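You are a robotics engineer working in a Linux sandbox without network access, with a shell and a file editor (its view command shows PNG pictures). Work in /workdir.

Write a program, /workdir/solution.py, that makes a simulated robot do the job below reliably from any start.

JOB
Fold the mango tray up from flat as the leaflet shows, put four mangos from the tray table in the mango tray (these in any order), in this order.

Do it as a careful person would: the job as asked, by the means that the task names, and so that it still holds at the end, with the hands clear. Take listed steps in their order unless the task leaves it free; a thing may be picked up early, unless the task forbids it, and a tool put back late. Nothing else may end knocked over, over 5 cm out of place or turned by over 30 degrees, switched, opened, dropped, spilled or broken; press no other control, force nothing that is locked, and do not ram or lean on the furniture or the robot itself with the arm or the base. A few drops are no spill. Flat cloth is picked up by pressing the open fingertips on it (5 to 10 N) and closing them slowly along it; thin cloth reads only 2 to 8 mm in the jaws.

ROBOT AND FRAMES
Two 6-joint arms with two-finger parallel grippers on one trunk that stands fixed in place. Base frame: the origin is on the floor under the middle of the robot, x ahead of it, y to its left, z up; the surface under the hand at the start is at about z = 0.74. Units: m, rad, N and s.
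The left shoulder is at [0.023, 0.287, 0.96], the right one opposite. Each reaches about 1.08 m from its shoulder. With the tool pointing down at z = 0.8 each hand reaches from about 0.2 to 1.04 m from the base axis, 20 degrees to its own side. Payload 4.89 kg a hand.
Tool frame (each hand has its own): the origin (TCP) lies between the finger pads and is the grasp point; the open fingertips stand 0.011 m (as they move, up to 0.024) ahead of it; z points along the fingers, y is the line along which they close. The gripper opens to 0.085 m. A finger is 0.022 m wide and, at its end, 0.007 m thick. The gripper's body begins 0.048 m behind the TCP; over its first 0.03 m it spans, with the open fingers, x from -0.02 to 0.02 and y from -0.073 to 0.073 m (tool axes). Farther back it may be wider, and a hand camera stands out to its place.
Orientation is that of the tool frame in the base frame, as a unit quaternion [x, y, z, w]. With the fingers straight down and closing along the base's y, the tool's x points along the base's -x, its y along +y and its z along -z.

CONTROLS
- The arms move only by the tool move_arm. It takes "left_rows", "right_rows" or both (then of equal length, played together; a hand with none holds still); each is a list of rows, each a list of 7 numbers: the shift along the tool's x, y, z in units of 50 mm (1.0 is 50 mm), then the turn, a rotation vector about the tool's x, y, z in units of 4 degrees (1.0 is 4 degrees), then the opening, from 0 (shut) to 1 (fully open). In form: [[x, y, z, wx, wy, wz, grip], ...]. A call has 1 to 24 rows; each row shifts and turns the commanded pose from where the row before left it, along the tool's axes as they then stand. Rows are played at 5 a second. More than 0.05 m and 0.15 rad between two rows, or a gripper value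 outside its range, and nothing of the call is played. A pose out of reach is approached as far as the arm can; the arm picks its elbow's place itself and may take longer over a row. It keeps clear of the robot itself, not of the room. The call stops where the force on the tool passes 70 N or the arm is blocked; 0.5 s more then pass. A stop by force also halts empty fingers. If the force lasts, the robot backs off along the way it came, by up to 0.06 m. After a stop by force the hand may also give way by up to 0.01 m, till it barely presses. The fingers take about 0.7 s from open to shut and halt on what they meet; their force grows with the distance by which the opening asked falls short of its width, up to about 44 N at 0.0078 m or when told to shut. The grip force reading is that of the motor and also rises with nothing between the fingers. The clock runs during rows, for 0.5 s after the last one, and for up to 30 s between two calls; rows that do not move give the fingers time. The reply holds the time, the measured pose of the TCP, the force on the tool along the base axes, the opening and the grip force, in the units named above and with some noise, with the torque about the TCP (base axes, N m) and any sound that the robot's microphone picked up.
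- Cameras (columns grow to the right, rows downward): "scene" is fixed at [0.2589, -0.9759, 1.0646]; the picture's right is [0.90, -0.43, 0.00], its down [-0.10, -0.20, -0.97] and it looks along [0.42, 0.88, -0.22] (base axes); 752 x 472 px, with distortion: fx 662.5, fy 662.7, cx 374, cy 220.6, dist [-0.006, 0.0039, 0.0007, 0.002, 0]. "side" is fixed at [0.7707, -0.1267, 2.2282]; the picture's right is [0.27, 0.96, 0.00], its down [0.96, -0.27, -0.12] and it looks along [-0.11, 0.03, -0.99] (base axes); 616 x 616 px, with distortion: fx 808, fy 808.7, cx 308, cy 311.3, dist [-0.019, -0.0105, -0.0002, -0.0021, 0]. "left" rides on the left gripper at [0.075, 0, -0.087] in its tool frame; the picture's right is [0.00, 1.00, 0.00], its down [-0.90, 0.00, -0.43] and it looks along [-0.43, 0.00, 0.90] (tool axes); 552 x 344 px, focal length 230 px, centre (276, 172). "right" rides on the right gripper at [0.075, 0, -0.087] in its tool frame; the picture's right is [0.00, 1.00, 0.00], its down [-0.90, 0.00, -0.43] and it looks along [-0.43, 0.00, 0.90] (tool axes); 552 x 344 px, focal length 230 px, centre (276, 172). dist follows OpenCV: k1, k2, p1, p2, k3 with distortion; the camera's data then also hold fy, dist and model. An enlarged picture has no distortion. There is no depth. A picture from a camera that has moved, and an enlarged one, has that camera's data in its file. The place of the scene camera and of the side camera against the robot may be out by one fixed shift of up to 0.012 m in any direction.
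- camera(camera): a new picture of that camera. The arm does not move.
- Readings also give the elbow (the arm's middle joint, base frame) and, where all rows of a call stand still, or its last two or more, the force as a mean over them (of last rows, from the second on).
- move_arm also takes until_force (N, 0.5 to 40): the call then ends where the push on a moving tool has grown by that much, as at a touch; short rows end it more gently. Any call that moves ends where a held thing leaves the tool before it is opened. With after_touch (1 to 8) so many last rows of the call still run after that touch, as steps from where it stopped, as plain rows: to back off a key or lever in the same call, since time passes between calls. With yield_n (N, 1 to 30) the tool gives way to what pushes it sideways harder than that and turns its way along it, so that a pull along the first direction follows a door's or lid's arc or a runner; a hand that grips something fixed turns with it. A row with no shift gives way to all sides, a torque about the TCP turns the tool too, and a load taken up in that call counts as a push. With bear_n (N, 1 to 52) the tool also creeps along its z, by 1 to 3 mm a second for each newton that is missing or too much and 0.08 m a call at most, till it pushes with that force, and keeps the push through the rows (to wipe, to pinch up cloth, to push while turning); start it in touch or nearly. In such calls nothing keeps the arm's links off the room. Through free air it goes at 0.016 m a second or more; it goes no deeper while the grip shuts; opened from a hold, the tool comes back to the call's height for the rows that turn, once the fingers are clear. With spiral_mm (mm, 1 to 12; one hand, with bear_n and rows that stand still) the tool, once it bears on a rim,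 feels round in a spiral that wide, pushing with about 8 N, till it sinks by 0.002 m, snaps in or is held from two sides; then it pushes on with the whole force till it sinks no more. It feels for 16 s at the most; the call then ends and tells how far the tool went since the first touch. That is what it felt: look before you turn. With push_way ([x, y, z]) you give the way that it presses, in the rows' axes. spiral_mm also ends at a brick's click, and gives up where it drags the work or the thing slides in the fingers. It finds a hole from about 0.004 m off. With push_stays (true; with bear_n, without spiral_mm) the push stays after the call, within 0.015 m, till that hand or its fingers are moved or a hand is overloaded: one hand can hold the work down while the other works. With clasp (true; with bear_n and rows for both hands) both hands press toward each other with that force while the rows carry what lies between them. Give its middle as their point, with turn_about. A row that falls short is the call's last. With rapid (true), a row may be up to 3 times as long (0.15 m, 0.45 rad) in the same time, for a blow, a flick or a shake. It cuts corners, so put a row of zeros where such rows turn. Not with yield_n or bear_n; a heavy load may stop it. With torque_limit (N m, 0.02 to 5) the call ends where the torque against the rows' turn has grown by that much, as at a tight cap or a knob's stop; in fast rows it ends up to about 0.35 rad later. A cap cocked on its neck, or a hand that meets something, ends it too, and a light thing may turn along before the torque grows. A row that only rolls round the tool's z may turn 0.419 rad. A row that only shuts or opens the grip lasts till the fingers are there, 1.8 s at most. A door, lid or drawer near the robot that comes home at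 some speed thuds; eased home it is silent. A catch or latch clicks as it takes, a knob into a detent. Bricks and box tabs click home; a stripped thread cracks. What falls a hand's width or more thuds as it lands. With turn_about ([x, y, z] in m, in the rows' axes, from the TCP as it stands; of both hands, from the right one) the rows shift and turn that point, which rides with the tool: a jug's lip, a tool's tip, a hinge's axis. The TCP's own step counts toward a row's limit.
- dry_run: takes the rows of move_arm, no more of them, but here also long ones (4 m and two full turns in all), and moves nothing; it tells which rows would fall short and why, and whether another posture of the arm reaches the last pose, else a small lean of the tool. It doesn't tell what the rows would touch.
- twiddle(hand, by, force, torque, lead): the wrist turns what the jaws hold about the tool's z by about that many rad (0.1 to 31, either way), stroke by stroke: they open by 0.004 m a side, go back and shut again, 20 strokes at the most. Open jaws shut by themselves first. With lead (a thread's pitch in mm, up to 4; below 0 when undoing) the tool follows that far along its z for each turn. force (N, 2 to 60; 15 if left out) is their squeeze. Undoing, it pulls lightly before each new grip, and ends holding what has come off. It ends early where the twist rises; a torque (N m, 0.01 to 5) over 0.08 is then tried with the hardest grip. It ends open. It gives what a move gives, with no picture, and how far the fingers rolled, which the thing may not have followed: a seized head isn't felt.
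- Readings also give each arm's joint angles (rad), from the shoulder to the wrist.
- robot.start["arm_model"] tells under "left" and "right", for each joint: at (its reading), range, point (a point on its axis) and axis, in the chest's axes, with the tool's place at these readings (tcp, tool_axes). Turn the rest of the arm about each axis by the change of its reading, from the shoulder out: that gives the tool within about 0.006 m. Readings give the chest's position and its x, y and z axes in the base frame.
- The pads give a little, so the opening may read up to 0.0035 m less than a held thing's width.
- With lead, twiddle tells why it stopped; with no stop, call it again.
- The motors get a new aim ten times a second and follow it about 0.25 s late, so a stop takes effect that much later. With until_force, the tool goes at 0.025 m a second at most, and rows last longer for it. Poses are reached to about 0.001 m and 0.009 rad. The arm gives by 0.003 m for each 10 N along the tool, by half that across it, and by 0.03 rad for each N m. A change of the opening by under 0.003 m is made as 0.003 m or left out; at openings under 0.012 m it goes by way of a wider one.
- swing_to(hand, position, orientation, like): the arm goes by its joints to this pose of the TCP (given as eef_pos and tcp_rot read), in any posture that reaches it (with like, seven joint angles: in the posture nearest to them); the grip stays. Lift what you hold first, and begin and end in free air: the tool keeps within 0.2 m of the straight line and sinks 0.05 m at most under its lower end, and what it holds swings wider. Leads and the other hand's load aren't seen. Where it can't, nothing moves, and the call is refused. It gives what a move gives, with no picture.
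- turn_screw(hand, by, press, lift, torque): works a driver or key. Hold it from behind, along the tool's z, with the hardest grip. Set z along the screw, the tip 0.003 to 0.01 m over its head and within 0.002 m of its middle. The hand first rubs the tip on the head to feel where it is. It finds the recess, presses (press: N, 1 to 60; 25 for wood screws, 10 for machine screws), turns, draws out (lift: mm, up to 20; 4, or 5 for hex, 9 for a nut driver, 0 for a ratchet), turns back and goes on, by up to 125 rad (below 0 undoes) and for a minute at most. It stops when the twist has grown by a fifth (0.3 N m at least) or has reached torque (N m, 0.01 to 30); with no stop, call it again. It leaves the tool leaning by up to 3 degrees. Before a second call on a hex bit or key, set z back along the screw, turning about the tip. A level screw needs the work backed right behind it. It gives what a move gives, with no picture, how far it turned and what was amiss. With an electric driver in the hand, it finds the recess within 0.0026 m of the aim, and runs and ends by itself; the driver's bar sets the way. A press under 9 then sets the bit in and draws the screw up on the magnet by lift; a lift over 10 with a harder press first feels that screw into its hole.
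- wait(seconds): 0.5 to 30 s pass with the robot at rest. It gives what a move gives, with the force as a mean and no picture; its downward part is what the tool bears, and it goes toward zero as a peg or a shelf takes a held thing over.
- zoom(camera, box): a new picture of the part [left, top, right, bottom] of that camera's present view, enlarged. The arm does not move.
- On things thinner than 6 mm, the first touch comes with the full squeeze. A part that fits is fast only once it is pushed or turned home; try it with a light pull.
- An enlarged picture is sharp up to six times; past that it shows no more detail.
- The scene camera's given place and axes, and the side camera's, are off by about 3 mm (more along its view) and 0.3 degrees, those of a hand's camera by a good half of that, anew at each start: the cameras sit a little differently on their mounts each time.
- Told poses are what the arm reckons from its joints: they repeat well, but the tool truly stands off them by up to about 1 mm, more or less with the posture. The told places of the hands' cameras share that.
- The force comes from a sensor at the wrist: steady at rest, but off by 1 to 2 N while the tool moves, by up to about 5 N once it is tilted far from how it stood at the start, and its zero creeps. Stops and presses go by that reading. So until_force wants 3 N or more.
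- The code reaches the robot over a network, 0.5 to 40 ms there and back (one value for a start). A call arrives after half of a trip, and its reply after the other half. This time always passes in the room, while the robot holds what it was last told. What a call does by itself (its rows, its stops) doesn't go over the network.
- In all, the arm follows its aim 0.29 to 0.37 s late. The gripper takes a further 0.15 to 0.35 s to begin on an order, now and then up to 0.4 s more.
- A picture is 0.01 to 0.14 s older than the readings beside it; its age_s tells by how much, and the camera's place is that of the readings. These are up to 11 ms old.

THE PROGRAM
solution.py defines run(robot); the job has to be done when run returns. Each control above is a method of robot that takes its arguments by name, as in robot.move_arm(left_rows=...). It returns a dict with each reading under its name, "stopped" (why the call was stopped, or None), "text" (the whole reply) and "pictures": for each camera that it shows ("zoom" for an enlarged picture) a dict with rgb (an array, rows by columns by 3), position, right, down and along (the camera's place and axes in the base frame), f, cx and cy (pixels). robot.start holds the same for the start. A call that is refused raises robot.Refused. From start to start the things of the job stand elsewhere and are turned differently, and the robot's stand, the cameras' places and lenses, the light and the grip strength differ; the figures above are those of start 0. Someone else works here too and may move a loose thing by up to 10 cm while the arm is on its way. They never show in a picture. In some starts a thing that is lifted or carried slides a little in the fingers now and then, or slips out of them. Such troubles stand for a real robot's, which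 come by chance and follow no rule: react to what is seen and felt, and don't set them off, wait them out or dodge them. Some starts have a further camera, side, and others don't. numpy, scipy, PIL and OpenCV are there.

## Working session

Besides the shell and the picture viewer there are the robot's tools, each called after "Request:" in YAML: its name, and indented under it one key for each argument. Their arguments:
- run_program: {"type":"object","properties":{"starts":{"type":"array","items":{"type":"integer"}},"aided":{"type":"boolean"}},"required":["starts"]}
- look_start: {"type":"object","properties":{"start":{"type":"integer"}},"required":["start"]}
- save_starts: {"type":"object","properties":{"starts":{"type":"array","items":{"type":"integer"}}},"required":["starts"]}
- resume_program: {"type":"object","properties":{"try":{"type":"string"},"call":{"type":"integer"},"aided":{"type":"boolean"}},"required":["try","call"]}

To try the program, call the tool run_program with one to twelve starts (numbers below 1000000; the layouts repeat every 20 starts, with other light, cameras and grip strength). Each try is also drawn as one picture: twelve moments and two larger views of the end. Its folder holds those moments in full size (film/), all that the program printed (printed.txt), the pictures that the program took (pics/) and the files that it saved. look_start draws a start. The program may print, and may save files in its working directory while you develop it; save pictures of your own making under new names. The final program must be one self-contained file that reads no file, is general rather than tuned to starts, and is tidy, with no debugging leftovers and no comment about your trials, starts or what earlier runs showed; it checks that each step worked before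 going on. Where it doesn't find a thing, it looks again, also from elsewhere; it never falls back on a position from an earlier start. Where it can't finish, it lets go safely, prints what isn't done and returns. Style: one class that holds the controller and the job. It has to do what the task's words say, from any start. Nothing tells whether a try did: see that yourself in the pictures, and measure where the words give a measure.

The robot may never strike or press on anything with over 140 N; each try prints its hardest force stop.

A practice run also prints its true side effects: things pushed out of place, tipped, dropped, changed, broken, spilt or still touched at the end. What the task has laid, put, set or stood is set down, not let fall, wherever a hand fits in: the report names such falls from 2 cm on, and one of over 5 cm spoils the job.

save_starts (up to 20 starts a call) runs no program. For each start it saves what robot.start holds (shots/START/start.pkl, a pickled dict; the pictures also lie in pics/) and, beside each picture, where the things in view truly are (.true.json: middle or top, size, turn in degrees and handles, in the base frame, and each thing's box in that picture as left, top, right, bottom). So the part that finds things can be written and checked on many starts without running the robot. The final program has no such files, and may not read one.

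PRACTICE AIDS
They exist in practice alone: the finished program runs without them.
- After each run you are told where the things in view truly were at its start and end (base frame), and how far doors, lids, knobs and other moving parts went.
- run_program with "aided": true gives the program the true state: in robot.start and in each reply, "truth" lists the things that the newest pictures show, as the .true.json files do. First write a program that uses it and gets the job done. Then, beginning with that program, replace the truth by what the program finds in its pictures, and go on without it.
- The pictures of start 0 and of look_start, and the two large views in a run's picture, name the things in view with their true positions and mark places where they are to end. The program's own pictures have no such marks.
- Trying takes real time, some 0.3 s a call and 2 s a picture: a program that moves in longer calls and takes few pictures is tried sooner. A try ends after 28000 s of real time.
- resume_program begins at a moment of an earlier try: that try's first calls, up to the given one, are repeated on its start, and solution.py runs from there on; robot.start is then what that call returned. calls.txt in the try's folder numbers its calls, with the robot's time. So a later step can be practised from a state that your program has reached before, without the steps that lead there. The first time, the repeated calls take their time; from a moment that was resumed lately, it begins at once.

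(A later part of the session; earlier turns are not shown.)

```bash
cd /workdir && ls && ls runs | tail -12 && cat dev/job.py
```

```text
dev
pics
runs
shots
show.py
solution.py
start0
034_start0
034_start1
034_start14
035_start13
036_start0
036_start11
036_start13
036_start15
036_start17
036_start18
036_start2
036_start5
"""Fold the flat mango tray up and lay four mangos in it.

Tray axes: the origin is on the table under the middle of the floor, x runs across the
tray away from the robot, y along it to the left, z up. "side" (+1 back, -1 front) names
a long wall and "end" (+1 left, -1 right) an end wall. Lengths are in m, angles in degrees.
"""
import cv2
import numpy as np
from scipy.optimize import minimize
from scipy.spatial.transform import Rotation

X, Y, Z = np.eye(3)
HAND = {1: "left", -1: "right"}

# The blank, measured between its creases.
CARD = 0.003
WALL_X, WALL_HEIGHT = 0.0765, 0.0685
EAR_Y = 0.1448
EAR_OUTLINE = ((0.003, 0), (0.0667, 0), (0.063, 0.048), (0.0505, 0.072), (0.004, 0.072))
END_Y, FLAP_TIP = 0.1474, 0.2905
END_PANELS = ((0.0696, 0.077, 0.077), (0.0065, 0.074, 0.0735), (0.067, 0.0735, 0.0705))
END_MIDDLE, INSIDE_Y = 0.1442, 0.139

# The mangos.
MANGOS = 4
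MANGO_RADIUS, MANGO_CORE, MANGO_Z = 0.03, 0.028, 0.026
NET_AREA = 0.005

# The hands.
FULL_GAP = 0.085
FINGER_HALF = 0.011
TIP_AHEAD = ((0, 0.021, 0.043, 0.064, 0.075, 0.085), (0.0236, 0.0239, 0.022, 0.0179, 0.0148, 0.0109))
STIFFNESS = 2800.0
HOVER, CARRY = 0.095, 0.125
TRIES = 5

# The arms: shoulder to wrist when stretched, and the offsets of the three wrist joints.
ARM_LENGTH, WRIST_ASIDE, WRIST_AHEAD, WRIST_BEHIND = 0.817, 0.127, 0.1, 0.242

# The inner fingertip's path at an end wall as (y, z, lean, gap, tilt). The shut fingers go under the
# flap and raise it. Then the jaws fork it: the inner finger rolls the inner wall over and down, while
# the outer one keeps the outer wall upright. The tilt brings the palm's edge over the wall's top.
RAISE_PATH = ((0.288, 0.011, 5, 0, 0), (0.27, 0.035, 15, 0, 0), (0.248, 0.056, 25, 0, 0), (0.228, 0.078, 28, 0, 0))
ROLL_PATH = ((0.205, 0.094, 40, 0.072, 0), (0.165, 0.098, 42, 0.072, 0), (0.124, 0.1, 42, 0.07, 0),
             (0.105, 0.0925, 32, 0.061, 0), (0.1004, 0.078, 20, 0.056, 8), (0.1013, 0.063, 10, 0.05, 16),
             (0.1062, 0.0485, 0, 0.044, 24), (0.1157, 0.034, 0, 0.0345, 24), (0.118, 0.02, 0, 0.032, 24))


class MangoTrayJob:
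    """A step that goes wrong raises RuntimeError; the hands then withdraw, look and try again."""

    def __init__(self, robot):
        self.robot = robot
        self.readings = robot.start
        self.aim = {hand: (*self.measured(hand), 1.0) for hand in HAND.values()}
        self.zero = {}
        self.clicks = {1: 0, -1: 0}
        self.end_in_work = 1
        self.holder = self.carrier = None
        self.origin, self.yaw = np.array([0.6, 0.0, 0.74]), 0.0
        self.table_felt = False
        self.shape = {("wall", side): 0 for side in HAND}
        self.shape.update({("ear", side, end): 0 for side in HAND for end in HAND})
        self.shape.update({("end", end): (0, 0, 0) for end in HAND})
        self.views = []

    # ------------------------------------------------------------------ frames and poses

    @staticmethod
    def turn(axis, degrees):
        return Rotation.from_rotvec(axis * np.radians(degrees)).as_matrix()

    @staticmethod
    def polar(radius, degrees):
        return radius * np.cos(np.radians(degrees)), radius * np.sin(np.radians(degrees))

    @property
    def axes(self):
        return self.turn(Z, self.yaw)

    def in_tray(self, points):
        return (points - self.origin) @ self.axes

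    def pose(self, x, y, z, lean=0.0, gap=0.0, roll=0.0, tilt=0.0):
        """Tool pose with the fingertips' middle at a tray point.

        At roll 0 the jaws close along y and the camera is on the robot's side; lean tips
        the gripper's body toward +y, tilt toward +x.
        """
        tool = self.axes @ self.turn(X, -lean) @ self.turn(Y, tilt) @ self.turn(Z, roll) @ np.diag([-1.0, 1.0, -1.0])
        tips = self.origin + self.axes @ np.array([x, y, z])
        return tips - tool[:, 2] * np.interp(gap, *TIP_AHEAD), tool, gap / FULL_GAP

    def measured(self, hand):
        return (np.array(self.readings[f"{hand}_eef_pos"]),
                Rotation.from_quat(self.readings[f"{hand}_tcp_rot"]).as_matrix())

    def gap(self, hand):
        return self.readings[f"{hand}_finger_gap"]

    def tips(self, hand):
        position, tool = self.measured(hand)
        return self.in_tray(position + tool[:, 2] * np.interp(self.gap(hand), *TIP_AHEAD))

    def force(self, hand):
        """Force on the tool in tray axes, counted from the last tare."""
        return (np.array(self.readings[f"{hand}_contact_force"]) - self.zero.get(hand, 0.0)) @ self.axes

    def tare(self, *hands):
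        for hand in hands:
            self.zero[hand] = np.array(self.readings[f"{hand}_contact_force"])

    def shifted(self, hand, shift=(0, 0, 0), gap=None):
        position, tool, grip = self.aim[hand]
        return position + self.axes @ np.asarray(shift, float), tool, grip if gap is None else gap / FULL_GAP

    def slack(self, hand, pose):
        """How much farther the arm could stretch in a pose."""
        position, tool, _ = pose
        shoulder = np.add(self.robot.start["chest position"], self.robot.start["arm_model"][hand]["point"][0])
        wrist = position - tool[:, 2] * WRIST_BEHIND - shoulder
        aside = np.arcsin(min(1.0, WRIST_ASIDE / np.hypot(*wrist[:2])))
        heading = np.arctan2(wrist[1], wrist[0]) + np.sign(shoulder[1]) * aside
        ahead = np.array([np.cos(heading), np.sin(heading), 0.0])
        pitch = np.arctan2(tool[:, 2] @ ahead, -tool[2, 2])
        return ARM_LENGTH - np.hypot(wrist @ ahead - WRIST_AHEAD * np.cos(pitch), wrist[2] - WRIST_AHEAD * np.sin(pitch))

    def within_reach(self, hand, pose):
        """The pose, tipped about the fingertips toward the shoulder as far as the arm's length demands."""
        position, tool, grip = pose
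        ahead = np.interp(grip * FULL_GAP, *TIP_AHEAD)
        tips = position + tool[:, 2] * ahead
        axis = np.cross(tips - self.robot.start["arm_model"][hand]["point"][0], Z)
        for angle in range(1, 36):
            if self.slack(hand, pose) > 0.01:
                break
            tipped = self.turn(axis / np.linalg.norm(axis), angle) @ tool
            pose = (tips - tipped[:, 2] * ahead, tipped, grip)
        return pose

    # ------------------------------------------------------------------ motion

    def listen(self, reply):
        for line in reply.get("text", "").splitlines():
            if line.startswith("heard"):
                self.clicks[self.end_in_work] += line.count("click")
        return reply

    def resync(self):
        self.aim = {hand: (*self.measured(hand), aim[2]) for hand, aim in self.aim.items()}

    def rows(self, hand, path, step):
        rows = []
        for pose in path:
            target, goal_tool, grip = self.within_reach(hand, pose)
            position, tool, _ = self.aim[hand]
            shift, twist = target - position, Rotation.from_matrix(tool.T @ goal_tool).as_rotvec()
            count = max(1, int(np.ceil(max(np.linalg.norm(shift) / step, np.linalg.norm(twist) / 0.145))))
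            for _ in range(count):
                row = (*(tool.T @ shift / count / 0.05), *(np.degrees(twist / count) / 4), np.clip(grip, 0, 1))
                rows.append([float(value) for value in row])
                tool = tool @ Rotation.from_rotvec(twist / count).as_matrix()
            self.aim[hand] = (target, goal_tool, grip)
        return rows

    def attempt(self, paths, step=0.048, guard=None, rest=0):
        """Run the hands through their poses. Returns why the robot stopped early, or None."""
        rows = {hand: self.rows(hand, path, step) for hand, path in paths.items()}
        count = max(map(len, rows.values())) + rest
        for own in rows.values():
            own += [[0.0] * 6 + own[-1][6:]] * (count - len(own))
        options = {"until_force": guard} if guard else {}
        for first in range(0, count, 24):
            batch = {f"{hand}_rows": own[first:first + 24] for hand, own in rows.items()}
            try:
                self.readings = self.listen(self.robot.move_arm(**batch, **options))
                stopped = self.readings["stopped"]
            except self.robot.Refused as refusal:
                stopped = str(refusal)
            if stopped:
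                self.resync()
                return stopped
        return None

    def move(self, paths, **options):
        stopped = self.attempt(paths, **options)
        if stopped:
            raise RuntimeError(stopped)

    def travel(self, paths):
        """Move through free air, come to rest and make sure that the hands got there."""
        self.move(paths, rest=1)
        for hand in paths:
            position, tool = self.measured(hand)
            miss = np.linalg.norm(position - self.aim[hand][0])
            self.aim[hand] = (position, tool, self.aim[hand][2])
            if miss > 0.015:
                raise RuntimeError(f"the {hand} hand fell short of its aim")

    def grip(self, hand, gap):
        return self.attempt({hand: [self.shifted(hand, gap=gap)]}, rest=2)

    def press(self, wanted, rounds=5, tolerance=2.0):
        """Shift the aims till the tools bear the wanted forces; None leaves an axis alone."""
        for _ in range(rounds):
            paths = {}
            for hand, goal in wanted.items():
                missing = np.nan_to_num(np.array(goal, float) - self.force(hand))
                if np.linalg.norm(missing) > tolerance:
                    paths[hand] = [self.shifted(hand, -0.85 * missing / STIFFNESS)]
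            if not paths:
                return
            self.move(paths, step=0.004)

    def withdraw(self):
        """Let go of the card and lift the hands straight up, last the one that pins the floor."""
        for hand in sorted(HAND.values(), key=lambda hand: hand == self.holder):
            if 0.002 < self.gap(hand) < 0.04:
                self.grip(hand, 0.045)
            self.lift(hand, 0.15)
        self.holder = None

    def lift(self, hand, height):
        for _ in range(3):
            position, tool = self.measured(hand)
            rise = height - self.tips(hand)[2]
            if rise > 0.02:
                self.attempt({hand: [(position + Z * part, tool, self.aim[hand][2]) for part in (0.003, rise)]})

    # ------------------------------------------------------------------ pictures

    def view(self, picture):
        """Sort a picture's pixels. "card" runs from +1 on green card to -1 on bare table."""
        rgb = cv2.GaussianBlur(picture["rgb"].astype(np.float32) / 255, (0, 0), 0.8)
        hue, colour, light = cv2.split(cv2.cvtColor(rgb, cv2.COLOR_RGB2HSV))
        greenness = (rgb[..., 1] - rgb[..., 0]) / (rgb[..., 1] + rgb[..., 0] + 0.01)
        brown = (hue > 15) & (hue < 47) & (colour > 0.26) & (light > 0.2)
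        wood_hue, wood_colour, wood_light, wood_green = (
            [np.median(plane[brown]) for plane in (hue, colour, light, greenness)]
            if brown.sum() > 500 else (33, 0.4, 0.6, -0.1))
        yellow = (hue > wood_hue + 13) & (hue < 85) & (colour > 0.42) & (light > 0.15)
        net = cv2.morphologyEx(yellow.astype(np.uint8), cv2.MORPH_CLOSE, np.ones((7, 7)))
        net = cv2.morphologyEx(net, cv2.MORPH_OPEN, np.ones((5, 5)))
        card = np.clip((greenness - wood_green - 0.13) / 0.09, -1, 1)
        green = (card > 0) & (hue < 175) & (colour > 0.2) & (light > 0.08)
        wood = (card <= 0) & (hue > 12) & (hue < 100) & (colour > 0.66 * wood_colour) & (light > 0.33 * wood_light)
        card = (card * ((green | wood) & (net == 0))).astype(np.float32)
        view = {"eye": np.array(picture["position"]), "net": net, "card": card,
                "axes": np.array([picture["right"], picture["down"], picture["along"]]),
                "f": picture["f"], "centre": np.array([picture["cx"], picture["cy"]]) - 0.5}
        for finger in self.fingers():
            if np.all((finger - view["eye"]) @ view["axes"][2] > 0.02):
                cv2.fillConvexPoly(card, cv2.convexHull(np.rint(self.project(view, finger)).astype(np.int32)), 0)
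        return view

    def fingers(self):
        """The corners of a box round each finger pad."""
        for hand in HAND.values():
            position, tool = self.measured(hand)
            half, ahead = self.gap(hand) / 2, np.interp(self.gap(hand), *TIP_AHEAD)
            for side in HAND:
                yield position + np.array([(x, side * y, z) for x in (-0.013, 0.013) for y in (half - 0.002, half + 0.01)
                                           for z in (ahead + 0.002, ahead - 0.045)]) @ tool.T

    def look(self, *hands):
        self.views = [self.view(self.listen(self.robot.camera(camera=hand))["pictures"][hand])
                      for hand in hands or HAND.values()]

    @staticmethod
    def project(view, points):
        local = (points - view["eye"]) @ view["axes"].T
        return view["centre"] + view["f"] * local[..., :2] / np.maximum(local[..., 2:], 0.01)

    def card_at(self, view, points):
        column, row = np.moveaxis(np.rint(self.project(view, points)).astype(int) + 1, -1, 0)
        padded = np.pad(view["card"], 1)
        return padded[np.clip(row, 0, padded.shape[0] - 1), np.clip(column, 0, padded.shape[1] - 1)]

    # ------------------------------------------------------------------ finding the tray

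    def panels(self, shape):
        """Outlines of the tray's panels in tray axes, for given crease angles."""
        middle = Z * CARD / 2
        outlines = [[middle + X * x * WALL_X + Y * y * END_Y for x, y in ((1, 1), (1, -1), (-1, -1), (-1, 1))]]
        for side in HAND:
            cos, sin = self.polar(1, shape["wall", side])
            foot, up, inward = middle + X * side * WALL_X, X * side * cos + Z * sin, Z * cos - X * side * sin
            outlines.append([foot + up * h * WALL_HEIGHT + Y * y * EAR_Y
                             for h, y in ((0, 1), (1, 1), (1, -1), (0, -1))])
            for end in HAND:
                cos, sin = self.polar(1, shape["ear", side, end])
                outlines.append([foot + Y * end * (EAR_Y + r * cos) + inward * r * sin + up * h
                                 for h, r in EAR_OUTLINE])
        for end in HAND:
            near = middle + Y * end * END_Y
            for (length, wide, narrow), angle in zip(END_PANELS, np.cumsum(shape["end", end])):
                out, up = self.polar(length, angle)
                far = near + Y * end * out + Z * up
                outlines.append([near - X * wide, near + X * wide, far + X * narrow, far - X * narrow])
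                near = far
        return [np.array(outline) for outline in outlines]

    def faces(self, view, shape):
        """The panels' faces that are turned toward a camera."""
        eye, faces = self.in_tray(view["eye"]), []
        for outline in self.panels(shape):
< truncated lines 328-575 >
...ick(blockers[0])
            self.carry(hand, spot, roll=heading)
            self.set_down(hand, spot, 0.0, roll=heading)
            self.survey()
        raise RuntimeError("a mango stays in the way")

    def next_slot(self, packed, end):
        """Where the next mango goes, as (y, lean): the ends first, leaning clear of the wall."""
        spans = sorted(tuple(mango["span"]) for mango in packed)
        bounds = [-INSIDE_Y, *np.ravel(spans), INSIDE_Y]
        gaps = list(zip(bounds[::2], bounds[1::2]))
        for near in (end, -end):
            low, high = gaps[-1 if near > 0 else 0]
            if high - low > 0.08:
                return near * (INSIDE_Y - 0.046), -near * 20.0
        low, high = max(gaps, key=lambda gap: gap[1] - gap[0])
        if high - low > 0.115:
            return (high - 0.038 if end > 0 else low + 0.038), -end * 10.0
        return (low + high) / 2, 0.0

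    def find_loose_mango(self):
        x, y = self.origin[:2]
        for place in (None, (x - 0.2, y, 0.35), (x + 0.1, y, 0.42), (x - 0.04, y, 0.5)):
            if place:
                self.overview(*place)
            loose = [mango for mango in self.mangos() if not self.is_packed(mango)]
            if loose:
                return loose
        raise RuntimeError("no further mango is to be seen")

    def pack_one(self, packed):
        filled = sum(np.sign(mango["at"][1]) for mango in packed)
        mango = min(self.find_loose_mango(),
                    key=lambda mango: np.linalg.norm(mango["at"]) + filled * np.sign(mango["at"][1]))
        end = 1 if mango["at"] @ self.polar(1, 90 - self.yaw) > 0 else -1
        y, lean = self.next_slot(packed, end)
        tool = np.diag([-1.0, 1.0, -1.0])
        self.travel({HAND[-end]: [(self.origin + np.array([-0.06, -end * 0.33, 0.32]), tool, 0.0)]})
        hand, _ = self.pick(mango)
        for _ in range(3):
            self.carry(hand, (0.0, y), lean=lean)
            origin, yaw = self.origin, self.yaw
            self.look()
            if not (self.fit_tray() or self.search_tray(0.15, 48)):
                self.origin, self.yaw = origin, yaw
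                raise RuntimeError("the tray is not where it was")
            if np.linalg.norm(self.origin - origin) < 0.01:
                break
        self.set_down(hand, (0.0, y), CARD, lean)

    def put_back(self):
        """Set down on the table whatever mango is still held."""
        for end, hand in HAND.items():
            if self.holds(hand):
                self.move({hand: [self.shifted(hand, Z * (CARRY - self.tips(hand)[2]))]})
                self.carry(hand, (0.0, end * 0.26))
                self.look(hand)
                spot = self.free_spot({"at": np.array([0.0, end * 0.26]), "heading": 0.0})
                self.carry(hand, spot)
                self.set_down(hand, spot, 0.0)

    def pack(self):
        for _ in range(MANGOS + 2 * TRIES):
            packed = [mango for mango in self.mangos() if self.is_packed(mango)]
            if len(packed) >= MANGOS:
                return
            try:
                self.pack_one(packed)
            except RuntimeError as trouble:
                print(f"Packing a mango: {trouble}.")
                self.put_back()
            self.withdraw()
            self.survey()
        raise RuntimeError("not all four mangos are in the tray")

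    # ------------------------------------------------------------------ folding

    def hold_floor(self, holder, spot, lean, force, worker, above, edge=False):
        """Bring both hands over the tray and pin its floor with one of them.

        The other waits at the tray point "above" (x, y, roll), or with edge stands there on the table.
        """
        x, y, roll = above
        self.travel({holder: [self.pose(*spot, HOVER, lean)], worker: [self.pose(x, y, HOVER, roll=roll)]})
        self.confirm_tray()
        if any(mango["seen"] > 0.75 and self.clearance(mango["at"], mango["heading"]) < -0.004
               for mango in self.mangos()):
            raise RuntimeError("a mango lies in the way")
        if not self.table_felt:
            self.feel_table(worker, x, y)
        paths = {holder: [self.pose(*spot, CARD + 0.006, lean)]}
        if edge:
            paths[worker] = [self.pose(x, y, 0.003, roll=roll)]
        self.move(paths, guard=8, rest=1)
        self.holder = holder
        self.tare(holder, worker)
        paths = {holder: [self.shifted(holder, -Z * (0.006 + 0.7 * force[2] / STIFFNESS))]}
        wanted = {holder: force}
        if edge:
            paths[worker], wanted[worker] = [self.shifted(worker, -Z * 0.004)], (None, None, 2.5)
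        self.move(paths, step=0.004)
        self.press(wanted, rounds=3)
        if self.force(holder)[2] < 0.6 * force[2]:
            raise RuntimeError("the floor is not held")

    def feel_table(self, hand, x, y):
        self.move({hand: [self.pose(x, y, 0.025)]}, guard=8)
        if not self.attempt({hand: [self.pose(x, y, -0.02)]}, step=0.003, guard=3):
            raise RuntimeError("the table was not felt")
        height = self.tips(hand)[2]
        if abs(height) > 0.002:
            self.origin = self.origin + Z * height
        self.table_felt = True
        if abs(height) > 0.002:
            raise RuntimeError("the table's height had to be corrected")

    def lift_edge(self, hand, outward, edge, length, push, angle):
        """Push a fingertip against a panel's edge and carry the edge up on an arc about its crease."""
        start = self.tips(hand) @ outward
        self.move({hand: [self.shifted(hand, outward * (edge + FINGER_HALF - 0.003 - start))]}, step=0.003)
        goal = np.where(outward != 0, outward * push, np.nan)
        goal[2] = 2.5
        self.press({hand: goal})
        offset = self.tips(hand) @ outward - FINGER_HALF - edge
        if offset < -0.008 or self.force(hand) @ outward < 0.6 * push:
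            raise RuntimeError("the finger missed the card's edge")
        self.origin = self.origin + self.axes @ outward * offset
        radius = length - (self.measured(hand)[0] - self.aim[hand][0]) @ self.axes @ outward
        arc = [self.polar(radius, part) for part in np.arange(4, angle + 1, 4)]
        release = [self.polar(length + extra, angle) for extra in (0.006, 0.025)]
        arc, release = ([self.shifted(hand, outward * (out - radius) + Z * up) for out, up in points]
                        for points in (arc, release))
        self.move({hand: arc + release})

    def raise_wall(self, side, stage):
        """Lift a long wall, then fold it nearly flat onto the floor so that it springs back upright."""
        edge = WALL_X + WALL_HEIGHT
        end = max(HAND, key=lambda end: self.slack(HAND[end], self.pose(side * edge, 0, 0)))
        worker, holder = HAND[end], HAND[-end]
        self.hold_floor(holder, (-side * 0.035, -end * 0.025), -end * 30, (-side * 8, None, 38),
                        worker, (side * (edge + 0.019), -end * 0.015, 0), edge=stage == 0)
        if stage == 0:
            self.lift_edge(worker, X * side, edge, WALL_HEIGHT, 22, 76)

        def finger(x, z):
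            return self.pose(side * x, end * 0.06, z)

        def pusher(angle):
            out, up = self.polar(0.057, angle)
            return finger(WALL_X + FINGER_HALF + out, CARD / 2 + up)

        self.move({worker: [finger(0.158, 0.07), finger(0.158, 0.014)]})
        self.move({worker: [finger(0.138, 0.026), finger(0.11, 0.05), *map(pusher, range(80, 171, 10))]}, step=0.012)
        for angle in range(174, 187, 4):
            x, _, z = self.tips(worker)
            if np.degrees(np.arctan2(z - CARD, side * x - FINGER_HALF - WALL_X)) > 161.5 \
                    or np.linalg.norm(self.force(worker)) > 36:
                break
            self.move({worker: [pusher(angle)]})
        if np.linalg.norm(self.force(worker)) < 4:
            raise RuntimeError("the wall was not under the finger")
        self.move({worker: [*map(pusher, range(160, 69, -15)), finger(0.125, 0.06)]})

    def fold_ears(self, end, _stage):
        """Sweep both ears of an end round to the long walls, so that they spring back square."""
        worker, holder = HAND[end], HAND[-end]

        def finger(side, angle, z=0.033):
            (out, inward), (back, aside) = self.polar(0.05, angle), self.polar(0.0125, angle - 90)
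            return self.pose(side * (WALL_X - inward - aside), end * (EAR_Y + out + back), z)

        self.hold_floor(holder, (0.0, -end * 0.045), -end * 10, (None, None, 25), worker, (0.0, end * 0.2, 0))
        for side in (-1, 1):
            self.move({worker: [finger(side, -70, HOVER), finger(side, -70, 0.07), finger(side, -70)]})
            sweep = [*range(-55, 171, 15), 178, 178, *range(160, 59, -20)]
            self.move({worker: [finger(side, angle) for angle in sweep] + [finger(side, 60, HOVER)]})
        if end == 1:
            self.square_walls(worker, end)

    def square_walls(self, hand, end):
        """Nudge the long walls upright, so that the ears' tops pass under the end walls."""
        for side in (1, -1):
            outside, beside, against = (self.pose(side * (x + FINGER_HALF), end * 0.09, z)
                                        for x, z in ((0.105, HOVER), (0.1, 0.055), (0.0745, 0.055)))
            self.move({hand: [outside, beside]})
            self.move({hand: [against, against, beside]}, step=0.007)
            self.move({hand: [outside]})

    def fork(self, end, y, z, lean, gap, tilt):
        """The pose that puts the inner fingertip at a place by an end wall."""
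        out, up = self.polar(gap / 2, -lean)
        return self.pose(-0.02 if gap else 0.0, end * (y + out), z + up, end * lean, gap, tilt=tilt)

    def fold_end(self, end, stage):
        """Raise an end flap, roll its inner wall over the ears and press the tabs home."""
        worker, holder = HAND[end], HAND[-end]
        self.end_in_work = end
        self.hold_floor(holder, (0.0, -end * 0.045), -end * 10, (None, -end * 4, 36), worker,
                        (0.0, end * (FLAP_TIP + 0.018), -end * 90 if stage == 0 else 0), edge=stage == 0)
        if stage == 0:
            self.lift_edge(worker, Y * end, FLAP_TIP, END_PANELS[2][0] + 0.002, 15, 64)
        self.move({worker: [self.fork(end, 0.303, z, 0, 0, 0) for z in (0.085, 0.008)]})
        self.move({worker: [self.fork(end, *point) for point in RAISE_PATH + ROLL_PATH[:1]]}, step=0.012)
        self.lower_fork(worker, [self.fork(end, *point) for pair in zip(ROLL_PATH, ROLL_PATH[1:])
                                 for point in np.linspace(*pair, 4)[1:]])
        self.lift(holder, HOVER)
        try:
            self.lock_end(worker, end)
        except RuntimeError:
            self.attempt({holder: [self.pose(0.0, -end * 0.045, CARD, -end * 10)]}, guard=8)
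            raise

    def lower_fork(self, hand, path):
        """Run down a path with the card sliding through the jaws, which the robot may take for a loss."""
        for _ in range(TRIES):
            stopped = self.attempt({hand: path}, step=0.014)
            if not stopped:
                return
            if "left the tool" not in stopped:
                break
            nearest = np.argmin([np.linalg.norm(pose[0] - self.measured(hand)[0]) for pose in path])
            path = path[min(nearest + 1, len(path) - 1):]
        raise RuntimeError(stopped)

    def lock_end(self, hand, end):
        """Pinch the end wall shut, which walks the tabs to their slots, and press its top with the palm."""
        loose = self.aim[hand] = (*self.measured(hand), self.aim[hand][2])
        for force in (28, 34, 38, 42, 42, 46, 46, 46):
            self.grip(hand, 0.0)
            if self.gap(hand) < 2.4 * CARD:
                raise RuntimeError("the end wall is not between the jaws")
            if self.gap(hand) > 0.0125:
                self.attempt({hand: [loose]}, rest=2)
                continue
            self.bear_down(hand, force)
            self.grip(hand, 0.013)
            self.bear_down(hand, force)
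            if self.clicks[end] >= 2:
                self.origin = self.origin + self.axes @ Y * (self.tips(hand)[1] - end * END_MIDDLE)
                self.attempt({hand: [loose]}, rest=2)
                return
        self.attempt({hand: [loose]}, rest=2)
        raise RuntimeError("the tabs did not click home")

    def bear_down(self, hand, force):
        step = 0.0005
        for _ in range(8):
            self.attempt({hand: [self.shifted(hand, -Z * step)]})
            missing = force - self.force(hand)[2]
            if missing < 3:
                return
            step = min(0.005, missing / STIFFNESS)

    def achieve(self, name, step, which, stages):
        """Repeat a folding step till it runs through and the pictures show the last of its stages."""
        stage = 0
        for _ in range(TRIES):
            try:
                self.make_room()
                step(which, stage)
                self.shape.update(stages[-1])
                trouble = None
            except RuntimeError as error:
                trouble = error
                print(f"Folding the {name}: {trouble}.")
                self.put_back()
            self.withdraw()
            stage = self.survey(stages)
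            if not trouble and stage == len(stages) - 1:
                return
        raise RuntimeError(f"the {name} could not be folded")

    def fold(self):
        for side, name in ((1, "back wall"), (-1, "front wall")):
            self.achieve(name, self.raise_wall, side,
                         [{("wall", side): wall, ("ear", side, 1): ear, ("ear", side, -1): ear}
                          for wall, ear in ((0, 0), (20, 0), (36, 0), (52, 0), (68, 0), (85, -38))])
        for end, wall in ((-1, 83), (1, 87)):
            self.achieve(f"{HAND[end]} ears", self.fold_ears, end,
                         [{("ear", 1, end): back, ("ear", -1, end): front, ("wall", 1): wall, ("wall", -1): wall}
                          for back, front in ((-38, -38), (-38, 86), (86, -38), (0, 86), (86, 0), (86, 86))])
        for end in HAND:
            self.achieve(f"{HAND[end]} end wall", self.fold_end, end,
                         [{("end", end): angles}
                          for angles in ((0, 0, 0), (0, 0, 28), (20, 0, 28), (45, 0, 28), (47, 0, 50), (47, 10, 68),
                                         (47, 35, 68), (90, 90, 90))])

    def run(self):
        undone = "the tray is not folded and the mangos are not packed"
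        try:
            self.views = [self.view(self.robot.start["pictures"][hand]) for hand in HAND.values()]
            self.search_tray(0.3, 48)
            self.survey()
            self.fold()
            undone = "the mangos are not all packed"
            self.pack()
            print("The tray is folded and holds four mangos.")
        except RuntimeError as trouble:
            print(f"Giving up, {undone}: {trouble}.")
        self.withdraw()


def run(robot):
    MangoTrayJob(robot).run()
```

```bash
cd /workdir && cat dev/wrap.py && cat dev/exp.sh && cat dev/explib.py
```

```text
# ---------------- dev-only logging wrapper
import time as _time
np.set_printoptions(precision=1, suppress=True, linewidth=220)
_LOG = []
SNAP = True
def log(*a):
    with open('log.txt', 'a') as f: print(*a, file=f)
class Proxy:
    def __init__(s, r): s.r = r; s.start = r.start; s.Refused = r.Refused; s.n = 0; s.job = None; s.truth = r.start.get('truth'); s.t = 0
    def __getattr__(s, name):
        fn = getattr(s.r, name)
        def call(**kw):
            s.n += 1
            try: rep = fn(**kw)
            except s.Refused as e:
                log(f'  #{s.n} {name} REFUSED {e}'); raise
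            s.t = rep.get('t', s.t)
            if rep.get('truth') and rep.get('pictures'): s.truth = rep['truth']
            j = s.job
            if 'left_eef_pos' in rep and name != 'camera' and name != 'zoom':
                keep = j.readings; j.readings = rep
                moved = [h for h in HAND.values() if f'{h}_rows' in kw]
                n = len(kw[moved[0] + '_rows']) if moved else 0
                log(f'  #{s.n} t{s.t:.0f} {name[:5]} n{n}', *[f"{h[0].upper() if h in moved else h[0]}{np.round(j.tips(h)*1000).astype(int)} F{np.round(j.force(h)).astype(int)} g{j.gap(h)*1000:.1f}/{rep[h+'_gripper_force']:.0f}" for h in HAND.values()],
                    ('STOP ' + rep['stopped'][:90]) if rep['stopped'] else '', *[l for l in rep['text'].splitlines() if l.startswith('heard') or 'short' in l])
                j.readings = keep
            return rep
        return call
class Dev(MangoTrayJob):
    def __init__(s, robot):
        p = Proxy(robot); p.job = s
        if 'left_eef_pos' not in robot.start: p.start = robot.wait(seconds=0.5)
        super().__init__(p)
    def state(s):
        t = s.robot.truth
        if not t: return ''
        out = []
        for x in t:
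            if x['name'] == 'mango tray': out.append(f"tray{np.round(s.in_tray(np.array(x['centre']))*1000).astype(int)} yaw{(x['yaw']-s.yaw)%180-90:.1f} tilt{x['tilt']}")
            elif x['name'] == 'mango': out.append(f"m{np.round(s.in_tray(np.array(x['centre']))*1000).astype(int)}@{(x['yaw']-s.yaw+90)%180-90:.0f}")
            elif 'now' in x: out.append(f"{''.join(w[0] for w in x['name'][11:].split())}={x['now']:.0f}")
        return ' '.join(sorted(out))
    def snap(s):
        if SNAP: s.robot.camera(camera='scene')
    def look(s, *h):
        super().look(*h); log(f'  look #{s.robot.n}', h)
    def fit_tray(s):
        ok = super().fit_tray()
        log(f'  fit {ok} misfit {s.misfit([s.faces(v, s.shape) for v in s.views]):.3f} origin {np.round(s.origin*1000,1)} yaw {s.yaw:.1f}'); return ok
    def survey(s, *a):
        r = super().survey(*a)
        log(f'SURVEY #{s.robot.n} t{s.robot.t:.0f} stage {r}', s.state()); log('   mangos', *[f"{np.round(m['at']*1000).astype(int)}@{m['heading']:.0f} s{m['seen']:.2f} c{1000*s.clearance(m['at'],m['heading']):.0f}" for m in s.mangos()]); return r
    def confirm_tray(s):
        super().confirm_tray(); log('  confirm', s.state())
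def _traced(name):
    base = getattr(MangoTrayJob, name)
    def f(s, *a, **k):
        log(f'{name} #{s.robot.n} t{s.robot.t:.0f}', *[np.round(x,3) if isinstance(x,np.ndarray) else x for x in a if not callable(x) and not isinstance(x, list)])
        try: return base(s, *a, **k)
        except RuntimeError as e:
            if not getattr(e, 'seen', 0): e.seen = 1; log(f'!! {name}: {e}'); s.snap(); log('   ', s.state())
            raise
    setattr(Dev, name, f)
for _n in ('raise_wall fold_ears square_walls fold_end lift_edge lower_fork lock_end hold_floor pick carry set_down put_back withdraw pack_one make_room').split():
    if hasattr(MangoTrayJob, _n): _traced(_n)
def run(robot):
    t0 = _time.time(); j = Dev(robot)
    try: j.run()
    finally: log('END', j.robot.n, j.robot.t, f'real {_time.time()-t0:.0f}'); print(f't={j.robot.t:.0f} real {_time.time()-t0:.0f}')
#!/bin/bash
cat /workdir/dev/job.py /workdir/dev/wrap.py /workdir/dev/explib.py - > /workdir/solution.py

def resumed(robot, walls=True, ends=()):
    j = Dev(robot); j.table_felt = True
    j.scene = j.robot.camera(camera='scene')['pictures']['scene']
    t = [x for x in j.robot.truth if x['name'] == 'mango tray'][0]
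    j.origin = np.array([*t['centre'][:2], 0.74]); j.yaw = t['yaw'] % 180 - 90
    if walls:
        j.shape.update({k: 87 for k in j.shape if k[0] != 'end'})
    for e in ends: j.shape['end', e] = (90, 90, 90)
    j.aim = {h: (*j.measured(h), min(1, j.gap(h) / FULL_GAP)) for h in HAND.values()}
    return j
def see(j, at, r=0.1, tag='', hand='left'):
    pic = j.scene; d = j.origin + j.axes @ np.array(at) - pic['position']; z = d @ pic['along']
    q = np.array([pic['cx'] + pic['f'] * (d @ pic['right']) / z, pic['cy'] + pic['f'] * (d @ pic['down']) / z])
    h, w = pic['rgb'].shape[:2]; k = r * pic['f'] / z
    j.robot.zoom(camera='scene', box=[int(b) for b in (max(0, q[0] - k), max(0, q[1] - k * h / w), min(w, q[0] + k), min(h, q[1] + k * h / w))])
    e = hand[0]
    st = ' '.join(x for x in j.state().split() if x.split('=')[0] in (e + 'ow', e + 'wt', e + 'iw'))
    print(tag, st, np.round(j.tips(hand) * 1000), np.round(j.force(hand)), f'g{j.gap(hand)*1000:.1f}', j.clicks[1 if e == 'l' else -1])
def tools(j, end=1):
    w = HAND[end]; e = w[0]
    def fork(path):
        out = []
        for y, z, lean, gap in path:
            dy, dz = j.polar(gap / 2, -lean)
            out.append(j.pose(0, end * (y + dy) / 1000, (z + dz) / 1000, end * lean, gap / 1000))
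        return out
    def show(tag, cam=w):
        j.robot.camera(camera=cam)
        st = ' '.join(x for x in j.state().split() if x.split('=')[0] in (e + 'ow', e + 'wt', e + 'iw', e + 'be', e + 'fe'))
        print(tag, st, np.round(j.tips(w) * 1000), np.round(j.force(w)), f"g{j.gap(w)*1000:.1f}/{j.readings[w + '_gripper_force']}", j.clicks[end])
    return w, fork, show
```

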